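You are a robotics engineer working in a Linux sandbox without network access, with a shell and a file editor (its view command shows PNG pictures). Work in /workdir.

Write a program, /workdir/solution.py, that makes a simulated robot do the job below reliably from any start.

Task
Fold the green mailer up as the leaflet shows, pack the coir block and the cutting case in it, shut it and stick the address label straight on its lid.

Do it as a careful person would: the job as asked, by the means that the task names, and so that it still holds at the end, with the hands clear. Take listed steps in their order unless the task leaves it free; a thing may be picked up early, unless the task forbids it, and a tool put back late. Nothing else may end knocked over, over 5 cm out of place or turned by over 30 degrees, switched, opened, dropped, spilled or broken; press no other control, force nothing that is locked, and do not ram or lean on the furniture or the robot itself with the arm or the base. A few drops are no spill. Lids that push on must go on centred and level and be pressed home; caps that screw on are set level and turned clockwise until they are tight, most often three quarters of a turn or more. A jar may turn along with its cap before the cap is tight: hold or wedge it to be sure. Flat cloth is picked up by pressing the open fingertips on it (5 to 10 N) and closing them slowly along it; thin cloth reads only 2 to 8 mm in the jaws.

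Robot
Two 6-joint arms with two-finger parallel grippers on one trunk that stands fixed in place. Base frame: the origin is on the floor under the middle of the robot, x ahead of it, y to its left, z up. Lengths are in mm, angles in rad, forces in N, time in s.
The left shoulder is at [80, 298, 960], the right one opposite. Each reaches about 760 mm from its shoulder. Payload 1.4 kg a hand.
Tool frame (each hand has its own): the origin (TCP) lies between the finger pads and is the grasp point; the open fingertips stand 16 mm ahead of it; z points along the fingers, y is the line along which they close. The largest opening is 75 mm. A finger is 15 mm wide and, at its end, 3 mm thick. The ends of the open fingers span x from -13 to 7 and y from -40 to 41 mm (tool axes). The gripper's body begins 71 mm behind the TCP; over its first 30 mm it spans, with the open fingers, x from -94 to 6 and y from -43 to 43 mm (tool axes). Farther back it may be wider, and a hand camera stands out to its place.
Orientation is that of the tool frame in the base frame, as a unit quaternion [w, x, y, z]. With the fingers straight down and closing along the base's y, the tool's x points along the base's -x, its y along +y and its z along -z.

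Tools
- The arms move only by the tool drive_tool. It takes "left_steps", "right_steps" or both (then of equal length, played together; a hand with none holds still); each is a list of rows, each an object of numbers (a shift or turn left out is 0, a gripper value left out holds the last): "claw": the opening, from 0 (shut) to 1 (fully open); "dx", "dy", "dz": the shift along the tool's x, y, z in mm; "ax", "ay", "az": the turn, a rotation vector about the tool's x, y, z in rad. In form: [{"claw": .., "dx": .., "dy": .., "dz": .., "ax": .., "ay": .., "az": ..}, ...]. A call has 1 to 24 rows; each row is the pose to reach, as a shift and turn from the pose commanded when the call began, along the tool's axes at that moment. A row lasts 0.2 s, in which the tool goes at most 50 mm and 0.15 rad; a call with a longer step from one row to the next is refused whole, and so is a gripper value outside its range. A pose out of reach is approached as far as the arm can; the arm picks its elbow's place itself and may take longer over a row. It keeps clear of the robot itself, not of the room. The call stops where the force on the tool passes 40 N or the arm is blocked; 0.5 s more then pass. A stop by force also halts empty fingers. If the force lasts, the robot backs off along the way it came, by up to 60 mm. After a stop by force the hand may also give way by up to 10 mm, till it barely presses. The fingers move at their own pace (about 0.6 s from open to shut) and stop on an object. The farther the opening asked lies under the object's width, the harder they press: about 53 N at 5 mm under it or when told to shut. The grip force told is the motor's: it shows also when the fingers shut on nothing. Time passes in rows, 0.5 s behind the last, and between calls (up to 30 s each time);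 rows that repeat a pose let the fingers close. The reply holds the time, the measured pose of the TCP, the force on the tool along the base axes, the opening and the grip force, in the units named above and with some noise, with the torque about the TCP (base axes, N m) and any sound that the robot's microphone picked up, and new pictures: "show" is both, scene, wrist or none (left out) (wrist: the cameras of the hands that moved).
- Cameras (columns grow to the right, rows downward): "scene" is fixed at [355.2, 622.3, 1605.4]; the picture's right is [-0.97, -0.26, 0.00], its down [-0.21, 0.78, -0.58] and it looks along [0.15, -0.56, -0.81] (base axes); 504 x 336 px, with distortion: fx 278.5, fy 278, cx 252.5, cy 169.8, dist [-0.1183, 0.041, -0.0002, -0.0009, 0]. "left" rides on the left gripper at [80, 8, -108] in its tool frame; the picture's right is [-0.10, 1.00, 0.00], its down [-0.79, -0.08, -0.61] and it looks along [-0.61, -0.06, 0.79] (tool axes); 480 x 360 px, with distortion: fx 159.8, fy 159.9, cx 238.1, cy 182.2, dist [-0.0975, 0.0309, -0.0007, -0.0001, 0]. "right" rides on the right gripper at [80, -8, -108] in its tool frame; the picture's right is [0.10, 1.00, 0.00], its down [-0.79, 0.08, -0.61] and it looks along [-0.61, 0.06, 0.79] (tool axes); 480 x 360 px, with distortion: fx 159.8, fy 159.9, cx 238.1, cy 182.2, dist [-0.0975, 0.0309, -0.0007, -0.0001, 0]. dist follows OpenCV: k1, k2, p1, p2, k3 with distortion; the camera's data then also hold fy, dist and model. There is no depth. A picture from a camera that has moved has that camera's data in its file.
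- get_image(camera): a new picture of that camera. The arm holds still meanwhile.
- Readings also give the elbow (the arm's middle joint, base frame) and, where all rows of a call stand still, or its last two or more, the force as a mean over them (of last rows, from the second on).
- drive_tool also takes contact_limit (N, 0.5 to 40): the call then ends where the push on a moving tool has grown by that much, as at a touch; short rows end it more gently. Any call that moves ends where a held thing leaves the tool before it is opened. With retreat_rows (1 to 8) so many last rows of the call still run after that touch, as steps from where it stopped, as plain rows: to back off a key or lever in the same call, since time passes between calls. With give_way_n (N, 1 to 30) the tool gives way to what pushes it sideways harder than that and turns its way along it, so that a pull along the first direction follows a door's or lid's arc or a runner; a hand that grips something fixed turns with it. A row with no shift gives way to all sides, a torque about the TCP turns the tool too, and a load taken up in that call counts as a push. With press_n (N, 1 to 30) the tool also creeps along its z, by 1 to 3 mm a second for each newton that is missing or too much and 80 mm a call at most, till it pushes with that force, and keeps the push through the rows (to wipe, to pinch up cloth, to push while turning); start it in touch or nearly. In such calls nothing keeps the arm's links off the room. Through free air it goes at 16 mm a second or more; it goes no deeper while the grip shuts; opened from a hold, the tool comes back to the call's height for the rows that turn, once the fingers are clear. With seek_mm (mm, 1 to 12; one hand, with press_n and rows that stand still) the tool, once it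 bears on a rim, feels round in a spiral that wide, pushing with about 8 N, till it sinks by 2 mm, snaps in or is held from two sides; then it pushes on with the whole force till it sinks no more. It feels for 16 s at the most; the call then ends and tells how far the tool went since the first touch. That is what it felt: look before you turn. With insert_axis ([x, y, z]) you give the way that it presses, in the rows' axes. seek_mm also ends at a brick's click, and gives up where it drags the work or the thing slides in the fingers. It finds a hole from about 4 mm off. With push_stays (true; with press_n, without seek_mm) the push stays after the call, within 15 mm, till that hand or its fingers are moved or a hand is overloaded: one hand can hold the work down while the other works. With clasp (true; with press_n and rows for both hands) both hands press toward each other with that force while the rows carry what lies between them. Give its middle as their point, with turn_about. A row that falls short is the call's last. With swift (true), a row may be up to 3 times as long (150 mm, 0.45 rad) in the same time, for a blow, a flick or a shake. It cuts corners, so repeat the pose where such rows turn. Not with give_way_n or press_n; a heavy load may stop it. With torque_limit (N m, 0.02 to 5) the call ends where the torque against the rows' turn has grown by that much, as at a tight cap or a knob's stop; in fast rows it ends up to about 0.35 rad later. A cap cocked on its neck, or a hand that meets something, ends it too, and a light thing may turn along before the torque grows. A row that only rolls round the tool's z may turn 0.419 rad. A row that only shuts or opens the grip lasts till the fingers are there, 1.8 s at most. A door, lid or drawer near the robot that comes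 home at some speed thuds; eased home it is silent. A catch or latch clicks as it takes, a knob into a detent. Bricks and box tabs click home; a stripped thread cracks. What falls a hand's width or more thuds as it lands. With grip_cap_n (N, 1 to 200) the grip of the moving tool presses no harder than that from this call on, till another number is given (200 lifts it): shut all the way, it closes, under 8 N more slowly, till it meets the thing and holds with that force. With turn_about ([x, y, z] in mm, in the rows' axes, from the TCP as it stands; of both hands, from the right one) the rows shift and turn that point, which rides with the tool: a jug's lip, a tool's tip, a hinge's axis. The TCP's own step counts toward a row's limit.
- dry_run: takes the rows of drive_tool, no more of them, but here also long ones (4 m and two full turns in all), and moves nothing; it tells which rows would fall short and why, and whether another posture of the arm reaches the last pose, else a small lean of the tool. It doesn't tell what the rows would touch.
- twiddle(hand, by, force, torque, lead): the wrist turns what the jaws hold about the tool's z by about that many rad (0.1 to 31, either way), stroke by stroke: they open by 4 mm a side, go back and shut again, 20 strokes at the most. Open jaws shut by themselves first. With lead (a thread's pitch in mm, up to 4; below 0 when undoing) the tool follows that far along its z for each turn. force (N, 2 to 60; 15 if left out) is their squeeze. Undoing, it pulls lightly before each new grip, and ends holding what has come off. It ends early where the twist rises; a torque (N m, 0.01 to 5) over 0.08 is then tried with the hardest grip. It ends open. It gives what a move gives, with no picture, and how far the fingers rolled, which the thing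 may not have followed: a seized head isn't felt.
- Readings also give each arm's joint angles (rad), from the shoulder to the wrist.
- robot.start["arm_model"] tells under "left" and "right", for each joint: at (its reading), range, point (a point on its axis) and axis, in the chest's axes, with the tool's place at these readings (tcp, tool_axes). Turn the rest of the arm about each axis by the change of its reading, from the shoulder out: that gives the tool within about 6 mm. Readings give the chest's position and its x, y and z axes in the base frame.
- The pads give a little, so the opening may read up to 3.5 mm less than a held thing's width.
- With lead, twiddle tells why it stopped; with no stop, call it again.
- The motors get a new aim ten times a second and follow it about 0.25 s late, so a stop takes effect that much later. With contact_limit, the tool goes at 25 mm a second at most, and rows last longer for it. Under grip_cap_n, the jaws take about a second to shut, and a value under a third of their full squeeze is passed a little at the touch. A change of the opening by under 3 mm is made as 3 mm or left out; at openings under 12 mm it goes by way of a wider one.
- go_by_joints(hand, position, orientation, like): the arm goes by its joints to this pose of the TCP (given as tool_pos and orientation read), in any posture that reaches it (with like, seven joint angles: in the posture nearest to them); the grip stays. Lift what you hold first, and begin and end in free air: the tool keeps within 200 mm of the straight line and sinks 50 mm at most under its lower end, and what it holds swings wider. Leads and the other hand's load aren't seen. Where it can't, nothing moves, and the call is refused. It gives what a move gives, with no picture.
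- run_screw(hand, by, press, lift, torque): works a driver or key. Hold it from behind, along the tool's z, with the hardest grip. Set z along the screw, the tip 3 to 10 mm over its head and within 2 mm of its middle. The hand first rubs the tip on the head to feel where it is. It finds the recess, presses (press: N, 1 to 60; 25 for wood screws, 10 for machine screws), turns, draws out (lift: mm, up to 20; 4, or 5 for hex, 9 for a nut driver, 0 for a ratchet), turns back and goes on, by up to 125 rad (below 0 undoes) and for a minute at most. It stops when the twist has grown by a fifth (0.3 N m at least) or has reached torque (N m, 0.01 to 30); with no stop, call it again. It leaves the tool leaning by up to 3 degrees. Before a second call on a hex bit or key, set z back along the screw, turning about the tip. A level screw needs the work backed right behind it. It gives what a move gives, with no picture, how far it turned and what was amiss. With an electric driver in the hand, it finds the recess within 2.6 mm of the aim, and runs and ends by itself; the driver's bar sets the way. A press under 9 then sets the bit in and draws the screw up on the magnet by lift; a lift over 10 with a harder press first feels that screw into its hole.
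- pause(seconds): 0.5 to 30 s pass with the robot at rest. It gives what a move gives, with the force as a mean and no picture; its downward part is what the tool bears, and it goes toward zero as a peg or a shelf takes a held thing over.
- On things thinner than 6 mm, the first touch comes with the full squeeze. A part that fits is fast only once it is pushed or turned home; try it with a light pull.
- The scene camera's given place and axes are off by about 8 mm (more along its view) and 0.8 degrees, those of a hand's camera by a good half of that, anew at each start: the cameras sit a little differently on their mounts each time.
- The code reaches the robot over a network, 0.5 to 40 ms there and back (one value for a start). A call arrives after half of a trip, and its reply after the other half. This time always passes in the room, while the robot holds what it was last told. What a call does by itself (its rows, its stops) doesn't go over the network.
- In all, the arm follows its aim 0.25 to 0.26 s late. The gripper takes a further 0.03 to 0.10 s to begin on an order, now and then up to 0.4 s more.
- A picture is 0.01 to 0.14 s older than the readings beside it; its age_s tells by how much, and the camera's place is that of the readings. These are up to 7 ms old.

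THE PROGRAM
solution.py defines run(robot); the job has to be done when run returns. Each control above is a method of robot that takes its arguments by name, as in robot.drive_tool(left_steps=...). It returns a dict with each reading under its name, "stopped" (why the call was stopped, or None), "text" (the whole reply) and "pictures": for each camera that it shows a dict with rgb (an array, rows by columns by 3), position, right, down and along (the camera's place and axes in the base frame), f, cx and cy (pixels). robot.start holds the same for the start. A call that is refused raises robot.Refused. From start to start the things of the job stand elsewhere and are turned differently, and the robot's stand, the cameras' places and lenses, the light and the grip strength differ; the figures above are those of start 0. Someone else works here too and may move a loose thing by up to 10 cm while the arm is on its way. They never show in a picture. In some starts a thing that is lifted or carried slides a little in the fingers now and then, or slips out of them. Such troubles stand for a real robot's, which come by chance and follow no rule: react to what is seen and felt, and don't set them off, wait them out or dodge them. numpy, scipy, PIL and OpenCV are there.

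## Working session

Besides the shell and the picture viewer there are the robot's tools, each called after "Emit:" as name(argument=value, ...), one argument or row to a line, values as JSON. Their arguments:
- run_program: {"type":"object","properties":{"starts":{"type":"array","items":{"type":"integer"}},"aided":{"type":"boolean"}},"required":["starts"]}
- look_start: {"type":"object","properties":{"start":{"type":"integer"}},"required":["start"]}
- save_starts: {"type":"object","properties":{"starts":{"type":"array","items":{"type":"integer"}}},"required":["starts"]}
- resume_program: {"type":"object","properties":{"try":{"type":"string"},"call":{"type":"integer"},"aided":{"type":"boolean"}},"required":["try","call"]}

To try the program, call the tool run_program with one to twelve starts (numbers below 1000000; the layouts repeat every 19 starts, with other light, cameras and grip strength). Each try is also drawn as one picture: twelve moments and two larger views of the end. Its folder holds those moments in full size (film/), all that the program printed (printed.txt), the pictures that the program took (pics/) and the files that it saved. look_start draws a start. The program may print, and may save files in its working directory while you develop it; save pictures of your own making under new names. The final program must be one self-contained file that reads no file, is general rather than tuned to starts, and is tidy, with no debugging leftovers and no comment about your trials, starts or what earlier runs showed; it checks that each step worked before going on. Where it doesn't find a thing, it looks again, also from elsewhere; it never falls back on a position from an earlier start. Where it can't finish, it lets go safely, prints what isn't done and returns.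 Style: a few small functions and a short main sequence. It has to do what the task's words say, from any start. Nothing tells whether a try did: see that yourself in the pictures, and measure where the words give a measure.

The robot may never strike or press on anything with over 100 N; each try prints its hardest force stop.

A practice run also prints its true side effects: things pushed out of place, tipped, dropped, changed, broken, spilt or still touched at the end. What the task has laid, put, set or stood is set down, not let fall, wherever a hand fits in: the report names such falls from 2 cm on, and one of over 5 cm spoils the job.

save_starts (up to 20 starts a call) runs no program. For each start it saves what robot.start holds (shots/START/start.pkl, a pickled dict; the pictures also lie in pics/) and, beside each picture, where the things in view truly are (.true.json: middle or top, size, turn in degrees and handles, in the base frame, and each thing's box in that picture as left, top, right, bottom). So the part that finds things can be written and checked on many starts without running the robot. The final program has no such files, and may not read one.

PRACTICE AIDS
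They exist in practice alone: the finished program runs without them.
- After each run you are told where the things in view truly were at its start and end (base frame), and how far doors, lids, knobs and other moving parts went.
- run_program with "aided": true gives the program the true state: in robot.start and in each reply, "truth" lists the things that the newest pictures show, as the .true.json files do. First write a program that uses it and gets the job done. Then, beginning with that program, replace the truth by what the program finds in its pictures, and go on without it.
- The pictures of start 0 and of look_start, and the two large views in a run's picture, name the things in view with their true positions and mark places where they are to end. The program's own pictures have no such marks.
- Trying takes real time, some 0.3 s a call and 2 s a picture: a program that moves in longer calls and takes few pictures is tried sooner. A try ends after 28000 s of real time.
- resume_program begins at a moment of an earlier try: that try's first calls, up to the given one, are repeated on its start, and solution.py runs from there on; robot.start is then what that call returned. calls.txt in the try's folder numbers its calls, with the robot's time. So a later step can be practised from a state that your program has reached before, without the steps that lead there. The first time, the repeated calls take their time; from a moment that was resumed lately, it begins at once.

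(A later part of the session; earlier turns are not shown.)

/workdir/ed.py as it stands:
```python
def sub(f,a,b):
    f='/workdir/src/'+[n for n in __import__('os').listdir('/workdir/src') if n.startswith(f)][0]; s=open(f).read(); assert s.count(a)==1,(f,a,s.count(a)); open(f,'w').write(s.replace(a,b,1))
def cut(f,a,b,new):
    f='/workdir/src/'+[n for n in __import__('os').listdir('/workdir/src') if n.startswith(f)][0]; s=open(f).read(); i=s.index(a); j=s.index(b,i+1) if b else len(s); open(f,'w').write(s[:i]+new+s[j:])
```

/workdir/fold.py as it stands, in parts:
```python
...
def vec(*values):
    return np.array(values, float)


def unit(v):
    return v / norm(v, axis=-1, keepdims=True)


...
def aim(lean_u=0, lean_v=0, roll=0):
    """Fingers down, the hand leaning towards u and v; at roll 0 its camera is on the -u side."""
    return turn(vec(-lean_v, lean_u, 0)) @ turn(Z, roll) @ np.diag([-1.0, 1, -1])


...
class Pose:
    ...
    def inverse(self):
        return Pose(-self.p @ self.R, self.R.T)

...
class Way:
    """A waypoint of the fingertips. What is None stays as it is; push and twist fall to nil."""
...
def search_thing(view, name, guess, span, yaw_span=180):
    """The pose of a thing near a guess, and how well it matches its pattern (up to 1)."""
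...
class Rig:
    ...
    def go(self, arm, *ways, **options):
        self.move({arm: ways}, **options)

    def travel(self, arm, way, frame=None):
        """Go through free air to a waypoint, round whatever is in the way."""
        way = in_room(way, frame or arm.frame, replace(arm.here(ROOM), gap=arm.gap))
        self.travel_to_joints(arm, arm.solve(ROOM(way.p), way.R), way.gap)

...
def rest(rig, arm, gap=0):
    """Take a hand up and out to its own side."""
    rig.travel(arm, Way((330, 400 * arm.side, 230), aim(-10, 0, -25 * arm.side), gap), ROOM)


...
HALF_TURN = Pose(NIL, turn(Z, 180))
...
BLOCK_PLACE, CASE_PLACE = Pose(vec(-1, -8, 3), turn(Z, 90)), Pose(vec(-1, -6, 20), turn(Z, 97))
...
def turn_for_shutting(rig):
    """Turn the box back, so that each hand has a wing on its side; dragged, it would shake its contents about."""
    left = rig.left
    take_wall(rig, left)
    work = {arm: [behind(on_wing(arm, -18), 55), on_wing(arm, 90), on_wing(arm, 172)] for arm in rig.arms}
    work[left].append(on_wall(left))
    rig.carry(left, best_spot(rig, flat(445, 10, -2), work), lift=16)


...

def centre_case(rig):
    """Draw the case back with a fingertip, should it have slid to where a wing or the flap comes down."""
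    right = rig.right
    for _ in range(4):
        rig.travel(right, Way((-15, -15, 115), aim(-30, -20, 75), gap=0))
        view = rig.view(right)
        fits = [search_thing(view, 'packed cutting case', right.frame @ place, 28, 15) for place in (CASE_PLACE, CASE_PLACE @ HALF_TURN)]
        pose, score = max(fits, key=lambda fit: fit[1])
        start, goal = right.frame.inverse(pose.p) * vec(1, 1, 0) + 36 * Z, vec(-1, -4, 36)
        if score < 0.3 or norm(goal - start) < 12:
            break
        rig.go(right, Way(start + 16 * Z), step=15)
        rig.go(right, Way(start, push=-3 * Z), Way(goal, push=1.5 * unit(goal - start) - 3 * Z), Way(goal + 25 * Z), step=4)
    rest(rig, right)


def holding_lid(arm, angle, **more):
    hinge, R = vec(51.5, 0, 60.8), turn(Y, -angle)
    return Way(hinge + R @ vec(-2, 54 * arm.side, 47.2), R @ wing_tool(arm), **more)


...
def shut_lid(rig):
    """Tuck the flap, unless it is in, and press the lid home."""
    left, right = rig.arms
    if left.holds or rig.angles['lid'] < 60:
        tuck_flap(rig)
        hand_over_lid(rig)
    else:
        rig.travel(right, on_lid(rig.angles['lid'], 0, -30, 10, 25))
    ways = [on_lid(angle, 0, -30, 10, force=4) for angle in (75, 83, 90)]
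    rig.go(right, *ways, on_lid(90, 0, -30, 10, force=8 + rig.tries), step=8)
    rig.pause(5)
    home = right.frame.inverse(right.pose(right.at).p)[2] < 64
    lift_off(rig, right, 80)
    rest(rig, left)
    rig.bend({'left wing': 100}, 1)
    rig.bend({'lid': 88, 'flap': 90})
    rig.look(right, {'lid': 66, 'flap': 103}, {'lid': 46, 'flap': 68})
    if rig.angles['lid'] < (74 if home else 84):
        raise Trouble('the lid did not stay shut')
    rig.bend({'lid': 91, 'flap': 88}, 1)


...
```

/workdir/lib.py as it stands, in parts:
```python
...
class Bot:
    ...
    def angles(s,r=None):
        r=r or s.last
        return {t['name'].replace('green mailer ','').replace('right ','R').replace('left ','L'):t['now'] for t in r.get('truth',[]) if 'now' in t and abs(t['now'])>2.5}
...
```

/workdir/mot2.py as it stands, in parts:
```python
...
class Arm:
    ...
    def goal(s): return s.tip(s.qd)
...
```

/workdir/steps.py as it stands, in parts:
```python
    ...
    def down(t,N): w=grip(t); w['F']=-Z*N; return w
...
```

```bash
cd /workdir; cat src/1_geometry.py
```

```text
"""Fold the mailer, pack the coir block and the cutting case, shut the lid and stick the label on.

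Lengths are in mm, forces in N and angles in degrees; only joint angles are in rad.
The mailer's frame has u towards the lid, v to the left and z up from the table.
"""
from contextlib import suppress
from dataclasses import dataclass, replace
from functools import partial
from itertools import product

import cv2
import numpy as np
from numpy.linalg import norm
from scipy.optimize import least_squares
from scipy.spatial import cKDTree
from scipy.spatial.transform import Rotation

X, Y, Z = np.eye(3)
NIL = np.zeros(3)
TABLE = 735.0


class Trouble(Exception):
    """A step did not go as it should."""


# ---------------------------------------------------------------- geometry

def vec(*values):
    return np.array(values, float)


def unit(v):
    return v / norm(v, axis=-1, keepdims=True)


def sin(angle):
    return np.sin(np.radians(angle))


def cos(angle):
    return np.cos(np.radians(angle))


def wrap(angle, period=360):
    return (angle + period / 2) % period - period / 2


def bearing(v):
    return np.degrees(np.arctan2(v[1], v[0]))


def turn(axis, angle=1):
    return Rotation.from_rotvec(np.asarray(axis, float) * angle, degrees=True).as_matrix()


def turn_of(R):
    return Rotation.from_matrix(R).as_rotvec(degrees=True)


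def tool(along, x_hint):
    """The hand's axes with the fingers pointing along a direction."""
    z = unit(along)
    y = unit(np.cross(z, x_hint))
    return np.stack([np.cross(y, z), y, z], -1)


def aim(lean_u=0, lean_v=0, roll=0):
    """Fingers down, the hand leaning towards u and v; at roll 0 its camera is on the -u side."""
    return turn(vec(-lean_v, lean_u, 0)) @ turn(Z, roll) @ np.diag([-1.0, 1, -1])


@dataclass
class Pose:
    p: np.ndarray
    R: np.ndarray

    def __call__(self, points):
        return self.p + np.asarray(points, float) @ self.R.T

    def __matmul__(self, other):
        return Pose(self(other.p), self.R @ other.R)

    @property
    def inverse(self):
        return Pose(-self.p @ self.R, self.R.T)

    @property
    def yaw(self):
        return bearing(self.R[:, 0])


def flat(x, y, yaw=0, z=0):
    """A level pose at a height above the table."""
    return Pose(vec(x, y, TABLE + z), turn(Z, yaw))


def levelled(pose, z=0):
    return flat(*pose.p[:2], pose.yaw, z)


def part_way(start, goal, share):
    return Pose(start.p + (goal.p - start.p) * share, turn(Z, wrap(goal.yaw - start.yaw) * share) @ start.R)


@dataclass
class Way:
    """A waypoint of the fingertips. What is None stays as it is; push and twist fall to nil."""
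    p: object = None
    R: object = None
    gap: object = None
    push: object = 0
    twist: object = 0


def behind(way, distance, **changes):
    """The waypoint drawn back along the fingers."""
    return replace(way, p=way.p - way.R[:, 2] * distance, push=0, **changes)


ROOM = flat(0, 0)
```

```bash
cd /workdir; cat src/3_vision.py
```

```text
# ---------------------------------------------------------------- the mailer's shape

def mirrored(half):
    return half + [(u, -v) for u, v in half[::-1]]


def blank_panels():
    """name: (parent, a point on the hinge, the hinge's axis, outline), all as the blank lies flat."""
    panels = {
        'floor': (None, (51.5, 0), (0, 1), mirrored([(-51.5, 95.7), (51.5, 95.7)])),
        'front': ('floor', (-51.5, 0), (0, 1),
                  mirrored([(-98.6, .1), (-103.4, 8.5), (-110, 10.5), (-110, 92.4), (-51.5, 92.4)])),
        'back': ('floor', (51.5, 0), (0, -1), mirrored([(51.5, 92.4), (110.8, 92.4)])),
        'lid': ('back', (110.8, 0), (0, -1), mirrored([(110.8, 85), (210.2, 85)])),
        'flap': ('lid', (210.2, 0), (0, -1), mirrored([(210.2, 80), (241.7, 80), (250.7, 77.6), (258.6, 71), (262.8, 60)]))}
    ear = [(54.5, 92.4), (108, 92.4), (106.3, 116), (92.3, 140), (58, 140), (55, 136)]
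    for name, s in (('left ', 1), ('right ', -1)):
        for part, parent, outline in (
                ('front ear', 'front', [(-u, v) for u, v in ear]),
                ('back ear', 'back', ear),
                ('outer', 'floor', [(53, 95.7), (53, 154.8), (-53, 154.8), (-53, 95.7)]),
                ('top', name + 'outer', [(49.5, 154.8), (49.2, 161.7), (-49.2, 161.7), (-49.5, 154.8)]),
                ('inner', name + 'top', [(49.2, 161.7), (46, 219), (9, 219), (9, 222), (-9, 222), (-9, 219),
                                         (-46, 219), (-49.2, 161.7)]),
                ('wing', 'lid', [(112, 85), (118.6, 103.4), (131.7, 118.3), (154.3, 134.3), (186, 134.3), (203, 85)])):
            panels[name + part] = (parent, (0, s * outline[0][1]), (s, 0), [(u, s * v) for u, v in outline])
    return panels


def panel_map():
    """The number of the panel (from 1) at each millimetre of the flat blank."""
    grid = np.zeros((600, 600), np.uint8)
    for k, panel in enumerate(PANELS.values()):
        cv2.fillPoly(grid, [np.int32((np.array(panel[3])[:, ::-1] + 300) * 16)], k + 1, shift=4)
    return grid


def panel_at(points):
    cells = np.clip(np.rint(points[..., :2]) + 300, 0, 599).astype(int)
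    return PANEL_MAP[cells[..., 0], cells[..., 1]].astype(int) - 1


def panel_rims():
    """Points round each panel, their outward normals and their panel's number."""
    rims = []
    for k, panel in enumerate(PANELS.values()):
        corners = np.array(panel[3], np.float32)
        hand = np.sign(cv2.contourArea(corners, True))
        for a, b in zip(corners, np.roll(corners, -1, 0)):
            count = int(norm(b - a) / 5)
            rims += [(*(a + (b - a) * (i + .5) / count), 0, *np.cross(unit(vec(*(b - a), 0)), Z * hand), k)
                     for i in range(count)]
    rims = np.array(rims)
    return rims[:, :3], rims[:, 3:6], rims[:, 6].astype(int)


def lineage(name):
    return [name] + lineage(PANELS[name][0]) if name else []


PANELS = blank_panels()
PANEL_MAP = panel_map()
RIM, RIM_OUT, RIM_PANEL = panel_rims()
HINGES = np.array([[(*panel[1], 1.5), (*panel[2], 0)] for panel in PANELS.values()])
CARRIES = np.array([[hinge in lineage(name) for hinge in PANELS] for name in PANELS])
FACES = np.mgrid[-108:263:12, -216:217:12, 1.5:2].reshape(3, -1).T
FACES = FACES[panel_at(FACES) >= 0]


def folded(pose, angles):
    """Shift and turn that take each panel from the flat blank to where it is.

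    The floor's angle is that by which it stands off the table, about the back wall's hinge."""
    poses = {None: pose}
    for (name, panel), (point, axis) in zip(PANELS.items(), HINGES):
        R = turn(axis, angles.get(name, 0))
        poses[name] = poses[panel[0]] @ Pose(point - R @ point, R)
    return np.array([poses[name].p for name in PANELS]), np.array([poses[name].R for name in PANELS])


def each(matrices, vectors):
    return np.einsum('...ij,...j->...i', matrices, vectors)


def card_points(pose, angles, points=FACES):
    shifts, turns = folded(pose, angles)
    panels = panel_at(points)
    return shifts[panels] + each(turns[panels], points)


# ---------------------------------------------------------------- seeing

def camera_pose(picture):
    axes = np.array([picture['right'], picture['down'], picture['along']]).T
    return Pose(np.array(picture['position']), Rotation.from_matrix(axes).as_matrix())


class View:
    """A picture together with the pose of its camera and, if known, that of the label on its feeder."""

    def __init__(self, picture, pose, feeder=None):
        self.rgb = cv2.GaussianBlur(picture['rgb'].astype(np.float32), (0, 0), 0.7)
        self.pose, self.feeder, self.dist = pose, feeder, picture['dist']
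        self.focal, self.centre = vec(picture['f'], picture['fy']), vec(picture['cx'], picture['cy'])

    def project(self, points):
        local = self.pose.inverse(points)
        xy = (local[..., :2] / np.maximum(local[..., 2:], 1)).clip(-3, 3)
        k1, k2, p1, p2, _ = self.dist
        r2 = (xy ** 2).sum(-1, keepdims=True)
        xy = xy * (1 + k1 * r2 + k2 * r2 ** 2 + 2 * (xy @ vec(p2, p1))[..., None]) + r2 * vec(p2, p1)
        return xy * self.focal + self.centre

    def shows(self, pixels):
        return ((pixels > 4) & (pixels < vec(*self.rgb.shape[1::-1]) - 5)).all(-1)

    def unscreened(self, points):
        """Whether the sight lines to some points pass clear of the feeder."""
        if self.feeder is None:
            return True
        lines = self.feeder.inverse(np.linspace(self.pose.p, points, 30))
        return (abs(lines - (36, 0, -35)) > (78, 67, 43)).any(-1).all(0)


def sample(image, pixels):
    return cv2.remap(image, pixels.astype(np.float32), None, cv2.INTER_LINEAR)


def greenness(rgb):
    return (rgb[..., 1] - np.maximum(rgb[..., 0], rgb[..., 2])) / (rgb[..., 1] + 10)


def first_panel(eye, points, shifts, turns):
    """The panel that the sight line through each point meets first, or -1."""
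    origins = np.einsum('kij,ki->kj', turns, eye - shifts)[:, None]
    rays = (points - eye) @ turns
    depth = (1.5 - origins[..., 2]) / (rays[..., 2] + 1e-9)
    hit = (depth > 0) & (panel_at(origins + depth[..., None] * rays) == np.arange(len(turns))[:, None])
    return np.where(hit.any(0), np.where(hit, depth, np.inf).argmin(0), -1)


def silhouette(view, shifts, turns):
    """Points on the mailer's outline as the camera sees it, their panels, pixels and outward directions."""
    eye, turned = view.pose.p, turns[RIM_PANEL]
    middle = shifts[RIM_PANEL] + each(turned, RIM + 1.5 * Z)
    sight, face, out = middle - eye, turned[..., 2], each(turned, RIM_OUT)
    points = middle - 1.5 * face * np.sign((face * sight).sum(1))[:, None]
    across = unit(np.cross(np.cross(face, out), sight))
    across *= np.sign((across * out).sum(1))[:, None]
    pixels, tangent = view.project(points), view.project(points + np.cross(face, out))
    normal = unit((tangent - pixels)[:, ::-1] * vec(1, -1) + 1e-9)
    normal *= np.sign(((view.project(points + across) - pixels) * normal).sum(1))[:, None]
    keep = view.shows(pixels) & (first_panel(eye, middle - 3 * across, shifts, turns) == RIM_PANEL)
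    keep &= (first_panel(eye, middle + 4 * across, shifts, turns) < 0) & view.unscreened(points)
    return points[keep], RIM_PANEL[keep], pixels[keep], normal[keep]


def edge_offsets(view, pixels, normal, reach):
    """Pixels along each normal to the nearest step from green to something paler (nan if there is none)."""
    along = np.arange(-reach - 3, reach + 3.1, 0.5)
    profile = sample(view.rgb, pixels[:, None] + normal[:, None] * along[:, None])
    green, red = greenness(profile), profile[..., 0]
    step = (green[:, :-12] > 0.12) & (green[:, 12:] < 0.08) & (red[:, 12:] > 1.3 * red[:, :-12])
    rise = np.gradient(red, axis=1)
    score = np.where(step, rise[:, 6:-6] / (red[:, 12:] + 1), 0) * np.exp(-(along[6:-6] / (reach + 1)) ** 2)
    best = score.argmax(1) + 6
    before, peak, after = (rise[np.arange(len(best)), best + k] for k in (-1, 0, 1))
    fine = np.clip(0.5 * (before - after) / np.minimum(before - 2 * peak + after, -1e-3), -1, 1)
    return np.where(score.max(1) > 0.02, along[best] + fine / 2, np.nan)


@dataclass
class Sighting:
    pose: Pose
    angles: dict
    match: float                                             # share of the outline that was seen where expected
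    count: int

    def worth(self):
        return self.match ** 2 * self.count


def fit_mailer(view, pose, angles, loose, spread=(12, 12, 4, 1, 1, 4), reach=20):
    """Fit the mailer's pose and its hinges' angles to a picture; loose holds the doubt of each hinge."""
    doubt = np.r_[spread, [loose.get(name, 0.01) for name in PANELS]]
    change, now, bent = np.zeros(len(doubt)), pose, angles
    for reach in np.geomspace(reach, 2, 12):
        shifts, turns = folded(now, bent)
        points, panels, pixels, normal = silhouette(view, shifts, turns)
        if len(points) < 20:
            return Sighting(pose, angles, 0, 0)
        offsets = edge_offsets(view, pixels, normal, round(reach))
        pull = np.stack([((view.project(points + d) - pixels) * normal).sum(1) for d in np.eye(3)], 1)
        swings = np.cross(each(turns, HINGES[:, 1]), points[:, None] - shifts - each(turns, HINGES[:, 0]))
        slopes = np.c_[pull, np.radians(np.cross(points - now.p, pull)),
                       np.radians(each(swings, pull)) * CARRIES[panels]]
        seen = np.isfinite(offsets)
        slopes, offsets, move = slopes[seen], offsets[seen], np.zeros(len(doubt))
        for _ in range(4):
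            weight = 0.3 / ((reach / 3) ** 2 + (offsets - slopes @ move) ** 2)
            move = np.linalg.solve(slopes.T * weight @ slopes + np.diag(doubt ** -2.0),
                                   slopes.T * weight @ offsets - change / doubt ** 2)
        change += move
        now = Pose(pose.p + change[:3], turn(change[3:6]) @ pose.R)
        bent = {name: angles.get(name, 0) + extra for name, extra in zip(PANELS, change[6:])}
    count = int((abs(offsets - slopes @ move) < 1.3).sum())
    hidden = sample(view.rgb, (pixels + 3 * normal)[None])[0].max(1) < 70
    return Sighting(now, bent, count / max((seen | ~hidden).sum(), 1), count)


def best_places(maps, points, guess, span, yaw_span, step, count=1):
    """Level poses about a guess at which the points best cover their score maps: (view, image, weights)."""
    grid = np.mgrid[-span:span + .1:step, -span:span + .1:step, 0:1].reshape(3, -1).T + guess.p
    pitch = np.degrees(step / norm(points[:, :2], axis=1).max()) * 1.5
    yaws = guess.yaw + np.linspace(-yaw_span, yaw_span, 2 * int(np.ceil(yaw_span / pitch)) + 1)
    scores = np.zeros((len(yaws), len(grid)))
    for row, yaw in zip(scores, yaws):
        placed = grid[:, None] + points @ turn(Z, yaw).T
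        for view, image, weights in maps:
            row += (sample(image, view.project(placed)).reshape(len(grid), len(points), -1) * weights).sum((1, 2))
    places = []
    for _ in range(count):
        i, j = np.unravel_index(scores.argmax(), scores.shape)
        places.append((Pose(grid[j], turn(Z, yaws[i])), scores[i, j] / len(points) / len(maps)))
        scores[abs(wrap(yaws - yaws[i])) < 2.5 * pitch] -= 1e6 * (norm(grid - grid[j], axis=1) < 2.5 * step)
    return places


def search_mailer(view, guess, angles, loose, span, yaw_span):
    """Look for the mailer far and wide, then fit it."""
    green = greenness(view.rgb) > 0.12
    image = np.float32(np.where(green, 1, np.where(view.rgb.max(2) < 70, 0, -1)))
    points = card_points(Pose(NIL, np.eye(3)), angles, FACES[::4])
    places = best_places([(view, image, 1)], points, levelled(guess), span, yaw_span, 16, 5)
    fits = [fit_mailer(view, place, angles, loose, (25, 25, 12, 4, 4, 8)) for place, _ in places]
    return max(fits, key=Sighting.worth)


# ---------------------------------------------------------------- the loose things

def pattern(half_size, height, patches):
    """Points over and round a thing, with weights for green, brown and dark; patches say where each colour is."""
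    u, v = half_size
    points = np.mgrid[-u - 10:u + 11:4, -v - 10:v + 11:4, height:height + 1].reshape(3, -1).T.astype(float)
    points[:, :2] -= points[:, :2].mean(0)
    weights = np.zeros_like(points)
    for colour, where in patches.items():
        inside = where(*points[:, :2].T)
        weights[:, colour] = np.where(inside, 1 / inside.mean(), -2 / (1 - inside.mean())) / len(patches)
    return points, weights


GREEN, BROWN, DARK = range(3)
CONTENTS = ('coir block', 'cutting case')
SIZES = {'coir block': (45, 25), 'cutting case': (60, 24), 'label': (35, 50)}
PATTERNS = {
    'coir block': pattern(SIZES['coir block'], 13, {BROWN: lambda u, v: (abs(abs(u) - 35) < 10) & (abs(v) < 25)}),
    'cutting case': pattern(SIZES['cutting case'], 13, {
        GREEN: lambda u, v: (abs(u + 23) < 13) & (abs(v) < 25) | (abs(u - 22) < 28) & (abs(v) < 9)}),
    'packed cutting case': pattern(SIZES['cutting case'], 13, {
        GREEN: lambda u, v: (abs(u + 23) < 13) | (abs(u - 22) < 28) & (abs(v) < 9) | (abs(u) > 60) | (abs(v) > 25)}),
    'label': pattern(SIZES['label'], 0, {
        GREEN: lambda u, v: (abs(u - 24) < 11) & (abs(v) < 50),
        DARK: lambda u, v: (u > 35) | (u > 0) & (abs(v) > 50)}),
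    'label on green': pattern(SIZES['label'], 0, {GREEN: lambda u, v: (abs(u + 11) > 24) | (abs(v) > 50)})}
PATTERNS['packed coir block'] = PATTERNS['coir block']


def colours(view):
    """How green, how brown and how dark each pixel is, from 0 to 1."""
    red, green, _ = np.moveaxis(view.rgb, -1, 0)
    bright, warmth = view.rgb.max(2), (red - green) / (red + 10)
    cast = np.average(warmth, weights=1 + (view.rgb.min(2) > 0.68 * bright) * bright ** 2)
    return np.stack([(greenness(view.rgb) - 0.02) / 0.14, (warmth - cast - 0.08) / 0.16,
                     (0.85 - bright / np.percentile(bright, 85)) / 0.3], -1).clip(0, 1).astype(np.float32)


def search_thing(view, name, guess, span, yaw_span=180):
    """The pose of a thing near a guess, and how well it matches its pattern (up to 1)."""
    points, weights = PATTERNS[name]
    image = colours(view)
    rough = [(view, cv2.GaussianBlur(image, (0, 0), 1.5), weights[::5])]
    fits = []
    for pose, _ in best_places(rough, points[::5], guess, span, yaw_span, 8, 3):
        for step in (3, 1, 0.4):
            (pose, score), = best_places([(view, image, weights)], points, pose, 3 * step, 4 * step, step)
        fits.append((pose, score))
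    return max(fits, key=lambda fit: fit[1])


def top_points(name, pose):
    u, v = SIZES[name]
    return pose(np.mgrid[-u:u:9j, -v:v:5j, 17:18].reshape(3, -1).T)


def feeder_points(label):
    points = np.mgrid[-35:107:10j, -60:60:9j, -72:0:5j].reshape(3, -1).T
    return label(points[(points[:, 0] > -12) | (points[:, 2] == 0)])


def table_edge(views, frame, length, width):
    """The point along a frame's x at which the brown floor gives way to the pale table, or None."""
    points = frame(np.mgrid[0:length:1.0, -width:width + 1:10, 0:1].transpose(1, 2, 3, 0)[:, :, 0])
    votes = np.zeros(length)
    for view in views:
        pixels = view.project(points)
        green, brown, dark = np.moveaxis(sample(colours(view), pixels), -1, 0)
        pale = 1 - np.maximum.reduce([green, brown, dark])
        usable = view.shows(pixels) & (np.arange(length) < frame.inverse(view.pose.p)[0] + 30)[:, None]
        votes[3:-3] += ((brown * usable)[:-6] * (pale * usable)[6:]).sum(1)
    if votes.max() > 10:
        return frame(X * np.average(np.arange(length), weights=votes * (abs(np.arange(length) - votes.argmax()) < 7)))
```

```bash
cd /workdir; for r in runs/107_* runs/105_* runs/104_*; do sed -n '/===== shut_lid/,/===== stick_label/p' $r/log.txt | grep -E 'shut_lid r \[|LOOK shut_lid|LOOK tuck_flap' | tail -3 | sed -E 's/ (front|back|Lfear|Lbear|Rfear|Rbear|Louter|Router|Ltop|Rtop|Linner|Rinner|Lwing|Rwing):[0-9]*(\/[0-9?]+)?//g; s/tilt \[[^]]*\] err \[[^]]*\]//; s/LOOK//; s/tuck_flap r//; s/shut_lid r//g' | tr '\n' '|' | sed "s|^|${r:5} |"; echo; done | grep '|' | cut -c1-200
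```

```text
107_start39 354   0.79/77 [486 -13   4] 3.8  1.5 lid:65/66 flap:103/105|358  [-18   0  65] d [ -9  -1 -10] |363   0.90/82 [481 -14   3] 2.5  1.3 lid:88/91 flap:90/88|
107_start44 368   0.73/74 [510 -60   2] -1.0  0.7 lid:68/66 flap:103/105|372  [-18   0  65] d [-11  -4  -9] |377   0.91/83 [499 -65   3] -2.4  1.6 lid:84/91 flap:90/88|
107_start46 331   0.80/78 [490 -11   1] 6.4  0.1 lid:69/65 flap:103/105|335  [-18   0  65] d [-4 -1 -8] |340   0.82/111 [485 -10   3] 6.5  0.8 lid:85/91 flap:92/88|
107_start47 434   0.79/80 [481 -44   3] -0.0  0.6 lid:71/71 flap:103/102|448  [-18   0  65] d [-7 -5  5] |452   0.75/101 [481 -40   5] -0.2  0.4 lid:91/76 flap:90/100|
107_start50 365   0.84/78 [475 -26   3] 4.4  0.9 lid:64/66 flap:104/105|369  [-18   0  65] d [ -9  -2 -10] |374   0.88/78 [468 -37   4] 1.6  1.0 lid:80/91 flap:103/88|
107_start51 362   0.89/99 [487 -59   2] 4.0  1.2 lid:62/65 flap:106/105|366  [-18   0  65] d [-3  0 -7] |371   0.84/89 [485 -55   2] 3.0  1.2 lid:85/91 flap:103/88|
107_start52 384   0.88/86 [492 -38   4] -0.1  -0.7 lid:72/66 flap:103/105|388  [-18   0  65] d [ -6  -4 -10] |393   0.87/96 [487 -37   4] -0.6  -0.0 lid:83/91 flap:103/88|
107_start54 372   0.71/62 [501 -56   2] 1.9  0.2 lid:69/66 flap:103/105|376  [-18   0  65] d [-6  0 -7] |381   0.89/81 [494 -59   4] 0.5  0.5 lid:84/91 flap:90/88|
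107_start55 348   0.91/77 [518 -56   2] 1.2  0.1 lid:68/65 flap:103/105|352  [-18   0  65] d [-4 -3 -8] |357   0.80/78 [509 -58   3] 2.2  0.4 lid:88/91 flap:90/88|
107_start56 345   0.91/80 [490 -56   1] 0.7  0.1 lid:70/66 flap:103/105|349  [-18   0  65] d [-2 -3 -7] |354   0.84/85 [485 -56   3] 1.4  1.4 lid:85/91 flap:90/88|
107_start57 346   0.80/76 [515 -50   0] 7.0  0.7 lid:70/65 flap:103/105|350  [-18   0  65] d [-7 -1 -7] |355   0.87/81 [505 -55   3] 6.5  1.3 lid:88/91 flap:90/88|
107_start59 367   0.79/77 [476 -40   1] 0.9  0.3 lid:71/65 flap:103/105|371  [-18   0  65] d [-6 -2 -7] |376   0.81/87 [466 -39   3] 0.1  1.3 lid:86/91 flap:90/88|
105_start32 362   0.76/60 [506 -44   2] 1.4  0.2 lid:71/66 flap:103/105|366  [-18   0  65] d [ 0 -3 -6] |371   0.89/72 [502 -54   0] 0.1  0.1 lid:89/91 flap:90/88|
105_start38 344   0.86/85 [510 -60   1] 4.8  0.2 lid:66/66 flap:103/105|348  [-18   0  65] d [-9  1 -8] |353   0.86/80 [503 -64   2] 2.4  1.2 lid:82/91 flap:103/88|
105_start40 335   0.86/73 [478 -40   4] 0.1  0.7 lid:65/67 flap:103/104|339  [-18   0  65] d [ -6  -4 -11] |344   0.88/130 [475 -37   2] -1.1  0.6 lid:85/91 flap:91/88|
105_start42 369   0.80/83 [504 -25   1] 7.1  1.4 lid:67/66 flap:103/105|373  [-18   0  65] d [-8 -1 -7] |378   0.81/79 [496 -29   4] 5.1  1.1 lid:85/91 flap:90/88|
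105_start48 357   0.89/102 [494 -54   1] 0.7  0.1 lid:63/66 flap:104/105|361  [-18   0  65] d [-4 -1 -7] |366   0.82/92 [493 -53   1] 0.3  -0.3 lid:82/91 flap:103/88|
105_start49 349   0.75/59 [485 -45   4] 4.8  0.2 lid:67/66 flap:103/105|353  [-18   0  65] d [ -6  -1 -10] |358   0.89/97 [483 -40   2] 4.1  1.2 lid:83/91 flap:103/88|
105_start53 343   0.83/91 [478 -26  -1] 5.7  0.5 lid:64/66 flap:104/105|347  [-18   0  65] d [-2 -1 -5] |352   0.83/93 [476 -24   2] 6.3  0.6 lid:83/91 flap:103/88|
105_start62 373   0.74/63 [490 -54   3] 1.2  0.6 lid:66/66 flap:103/105|377  [-18   0  65] d [ -8  -4 -11] |382   0.86/76 [485 -64   2] 0.7  1.2 lid:88/91 flap:90/88|
104_start21 360   0.88/106 [501 -32   2] 7.0  0.7 lid:65/66 flap:105/105|364  [-18   0  65] d [-10  -1  -8] |369   0.85/86 [492 -36   2] 4.1  0.7 lid:85/91 flap:90/88|
104_start25 343   0.80/69 [509 -67   3] 0.4  0.4 lid:66/67 flap:103/104|347  [-18   0  65] d [ -8  -3 -10] |352   0.83/91 [505 -66   2] 0.6  1.2 lid:85/91 flap:90/88|
104_start28 337   0.78/91 [493 -47   0] 2.9  -0.0 lid:62/66 flap:105/105|341  [-18   0  65] d [-9 -1 -7] |346   0.85/99 [484 -50   3] 2.2  1.0 lid:83/91 flap:90/88|
104_start32 439   0.72/62 [504 -69   2] 0.2  0.2 lid:70/66 flap:103/105|443  [-18   0  65] d [-1 -4  4] |448   0.88/80 [498 -81   0] -0.4  0.8 lid:70/69 flap:102/104|
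104_start35 372   0.85/88 [504 -45   1] 6.4  1.3 lid:67/65 flap:103/105|376  [-18   0  65] d [-2  1 -6] |381   0.84/87 [501 -47   3] 5.4  0.8 lid:84/91 flap:103/88|
104_start37 354   0.70/76 [492 -48   0] 1.9  0.2 lid:71/66 flap:103/105|358  [-18   0  65] d [-4  1 -7] |363   0.84/95 [493 -44  -4] 3.3  1.6 lid:89/91 flap:90/88|
104_start40 359   0.81/73 [477 -39   3] 2.0  0.2 lid:65/66 flap:103/105|363  [-18   0  65] d [ -7  -2 -10] |369   0.77/110 [472 -37   2] 2.1  0.4 lid:85/91 flap:90/88|
104_start41 351   0.82/72 [513 -88   4] 2.1  0.4 lid:69/66 flap:103/105|355  [-18   0  65] d [-2 -1 -8] |360   0.86/83 [511 -85   1] 1.0  0.5 lid:82/91 flap:103/88|
104_start43 424   0.79/65 [490 -64   0] 2.2  0.5 lid:68/66 flap:103/105|428  [-18   0  65] d [-7  0 -8] |433   0.85/85 [485 -61   1] 1.1  1.1 lid:85/91 flap:90/88|
104_start45 344   0.76/60 [498 -74   4] -1.5  -0.3 lid:65/66 flap:103/105|348  [-18   0  65] d [ -7  -3 -11] |353   0.84/114 [495 -76   2] -1.5  0.8 lid:88/91 flap:90/88|
```

```bash
cd /workdir; cat > tmp/e.py <<'EOF'
from ed import *
cut('8p', 'def centre_case(rig):', 'def holding_lid', '''def draw(rig, start, goal, R=None):
    """Draw what lies under a point in the box along with the right fingertips."""
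    rig.go(rig.right, Way((*start[:2], 52), R), step=15)
    rig.go(rig.right, Way(start, push=-3 * Z), Way(goal, push=1.5 * unit(goal - start) - 3 * Z), Way((*goal[:2], 61)), step=4)


def centre_contents(rig):
    """Draw case and block back, should they have slid to where a wing or the flap comes down."""
    right, middle, block_drawn = rig.right, vec(-1, -4, 36), False
    for _ in range(5):
        rig.travel(right, Way((-15, -15, 115), aim(-30, -20, 75), gap=0))
        view = rig.view(right)
        fits = [search_thing(view, 'packed cutting case', right.frame @ place, 28, 15) for place in (CASE_PLACE, CASE_PLACE @ HALF_TURN)]
        pose, score = max(fits, key=lambda fit: fit[1])
        start = right.frame.inverse(pose.p) * vec(1, 1, 0) + 36 * Z
        if score < 0.3 or norm(middle - start) < 12:
            break
        draw(rig, start, middle)
        if start[0] < -11 and not block_drawn:               # it goes the same way as the case
            block_drawn = True
            draw(rig, vec(-33, -8, 20), vec(-20, -8, 20), aim(-5, -25, 90))
    rest(rig, right)


''')
sub('9', 'centre_case', 'centre_contents')
sub('8p', 'work), lift=16)', 'work), lift=26)')
sub('8p', "if rig.angles['lid'] < (74 if home else 84):", "if not home or rig.angles['lid'] < 74:")
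EOF
PYTHONPATH=. python3 tmp/e.py; cat b; cat build; grep -n '=====' runs/107_start57/log.txt runs/107_start56/log.txt runs/107_start50/log.txt | grep turn_for_shutting
```

```text
#!/bin/bash
# ./b [extra cfg] : dev build with the usual quiet list
/workdir/build "dict(quiet=('travel','survey','rest','stroke','park','settle','pick','bring','set_down'), $1)"
#!/bin/bash
# ./build 'dict(...)' -> dev solution.py ; ./build final
cd /workdir; cat $(LC_ALL=C ls src/[0-9]*.py) > fold.py; python3 -m py_compile fold.py || exit 1
if [ "$1" = final ]; then cp fold.py solution.py; else (cat fold.py; echo; echo "CFG = ${1:-dict()}"; cat devlib.py) > solution.py; fi
runs/107_start57/log.txt:163:===== turn_for_shutting call 291 959s
runs/107_start56/log.txt:163:===== turn_for_shutting call 290 972s
runs/107_start50/log.txt:167:===== turn_for_shutting call 310 1008s
```

```bash
cd /workdir; sed -i 's/draw(rig, vec(-33, -8, 20), vec(-20, -8, 20)/draw(rig, vec(-31, -8, 20), vec(-18, -8, 20)/' src/8p_lid.py; ./b 'show=("draw",), resume="107_start57/turn_for_shutting", stop="stick_label", hack="""
_c=Rig.carry
Rig.carry=lambda s,a,g,lift=0:_c(s,a,g,-5 if lift else 0)
"""'; ./sim.py 0,5,12 2>&1 | tail -8
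```

```text
0 TROUBLE the lid did not stay shut ['shut_lid:1820']
5 TROUBLE the lid did not stay shut ['shut_lid:1820']
12 TROUBLE the lid did not stay shut ['shut_lid:1820']
travel:686<find_thing:936 rslack 0:2j3 12:2j3
fold_front:1241<<module>:77 llow 0:12 5:12 12:12
pick:991<park:1026 lfix 5:11fin-
```

Emit:
resume_program(
  try="107_start57",
  call=291,
  aided=true,
)

```text
start 57: the program ran to its end; ended at 732 s after 70 calls; force stops 0; side effects: none; picture: runs/108_start57/film.png
truly, at the start (base frame, mm): green mailer middle [463.0, 121.0, 736.0], turned -82.0 degrees; coir block middle [461.0, 426.0, 743.0], turned -86.0 degrees; green mailer inside top [467.0, 121.0, 738.0], turned -82.0 degrees; cutting case middle [566.0, 416.0, 743.0], turned 76.0 degrees; address label middle [530.0, -239.0, 810.0], turned -115.0 degrees; green mailer right front ear middle [399.0, -3.0, 736.0], turned to -0.0 degrees (shut 90.0, open 0.0); green mailer front wall middle [383.0, 110.0, 736.0], turned to 0.0 degrees (shut 90.0, open 0.0); green mailer left front ear middle [369.0, 224.0, 736.0], turned to -0.0 degrees (shut 90.0, open 0.0); green mailer right outer wall middle [480.0, -3.0, 736.0], turned to -0.0 degrees (shut 90.0, open 0.0); green mailer right wall top middle [484.0, -36.0, 736.0], turned to -0.0 degrees (shut 90.0, open 0.0); green mailer right inner wall middle [488.0, -68.0, 736.0], turned to -0.0 degrees (shut 90.0, open 0.0); green mailer left wall top middle [442.0, 278.0, 736.0], turned to -0.0 degrees (shut 90.0, open 0.0); green mailer left outer wall middle [446.0, 245.0, 736.0], turned to -0.0 degrees (shut 90.0, open 0.0); green mailer left inner wall middle [438.0, 310.0, 736.0], turned to -0.0 degrees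 (shut 90.0, open 0.0); green mailer left back ear middle [527.0, 245.0, 736.0], turned to 0.0 degrees (shut 90.0, open 0.0); green mailer right back ear middle [557.0, 18.0, 736.0], turned to 0.0 degrees (shut 90.0, open 0.0)
truly, at the end (base frame, mm): green mailer middle [506.0, -54.0, 736.0], turned -85.0 degrees; green mailer inside top [510.0, -54.0, 738.0], turned -85.0 degrees; green mailer lid middle [507.0, -54.0, 793.0], turned to 91.4 degrees (shut 90.0, open 0.0); green mailer front wall middle [455.0, -59.0, 766.0], turned to 89.2 degrees (shut 90.0, open 0.0); green mailer right wall top middle [514.0, -147.0, 796.0], turned to 87.7 degrees (shut 90.0, open 0.0); green mailer tuck flap middle [458.0, -59.0, 765.0], turned to 88.2 degrees (shut 90.0, open 0.0); green mailer left wall top middle [498.0, 38.0, 796.0], turned to 85.2 degrees (shut 90.0, open 0.0); green mailer back wall middle [557.0, -50.0, 766.0], turned to 91.3 degrees (shut 90.0, open 0.0); green mailer right lid wing middle [515.0, -138.0, 772.0], turned to 91.4 degrees (shut 90.0, open 0.0); green mailer left lid wing middle [500.0, 25.0, 772.0], turned to 103.3 degrees (shut 90.0, open 0.0); green mailer right inner wall middle [514.0, -143.0, 767.0], turned to 91.6 degrees (shut 90.0, open 0.0); green mailer right front ear middle [485.0, -149.0, 765.0], turned to 89.4 degrees (shut 90.0, open 0.0); green mailer right outer wall middle [515.0, -150.0, 766.0], turned to 89.5 degrees (shut 90.0, open 0.0); green mailer left inner wall middle [498.0, 34.0, 767.0], turned to 94.1 degrees (shut 90.0, open 0.0); green mailer left outer wall middle [498.0, 41.0, 766.0], turned to 89.5 degrees (shut 90.0, open 0.0); label feeder middle [573.0, -259.0, 772.0], turned -115.0 degrees
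truly, parts that move: green mailer right front ear turns from 90 (shut) to 0 (open) degrees: -0 at the start, -31.3 to 155.7 on the way, 89.4 at the end; green mailer front wall turns from 90 (shut) to 0 (open) degrees: 0 at the start, 0 to 149.4 on the way, 89.2 at the end; green mailer left front ear turns from 90 (shut) to 0 (open) degrees: -0 at the start, -31.3 to 152.7 on the way, 89.4 at the end; green mailer right outer wall turns from 90 (shut) to 0 (open) degrees: -0 at the start, -0.8 to 90.4 on the way, 89.5 at the end; green mailer right wall top turns from 90 (shut) to 0 (open) degrees: -0 at the start, -0.1 to 99 on the way, 87.7 at the end; green mailer right inner wall turns from 90 (shut) to 0 (open) degrees: -0 at the start, -0 to 110.4 on the way, 91.6 at the end; green mailer left wall top turns from 90 (shut) to 0 (open) degrees: -0 at the start, -4.7 to 99.4 on the way, 85.2 at the end; green mailer left outer wall turns from 90 (shut) to 0 (open) degrees: -0 at the start, -5.2 to 90.4 on the way, 89.5 at the end
```

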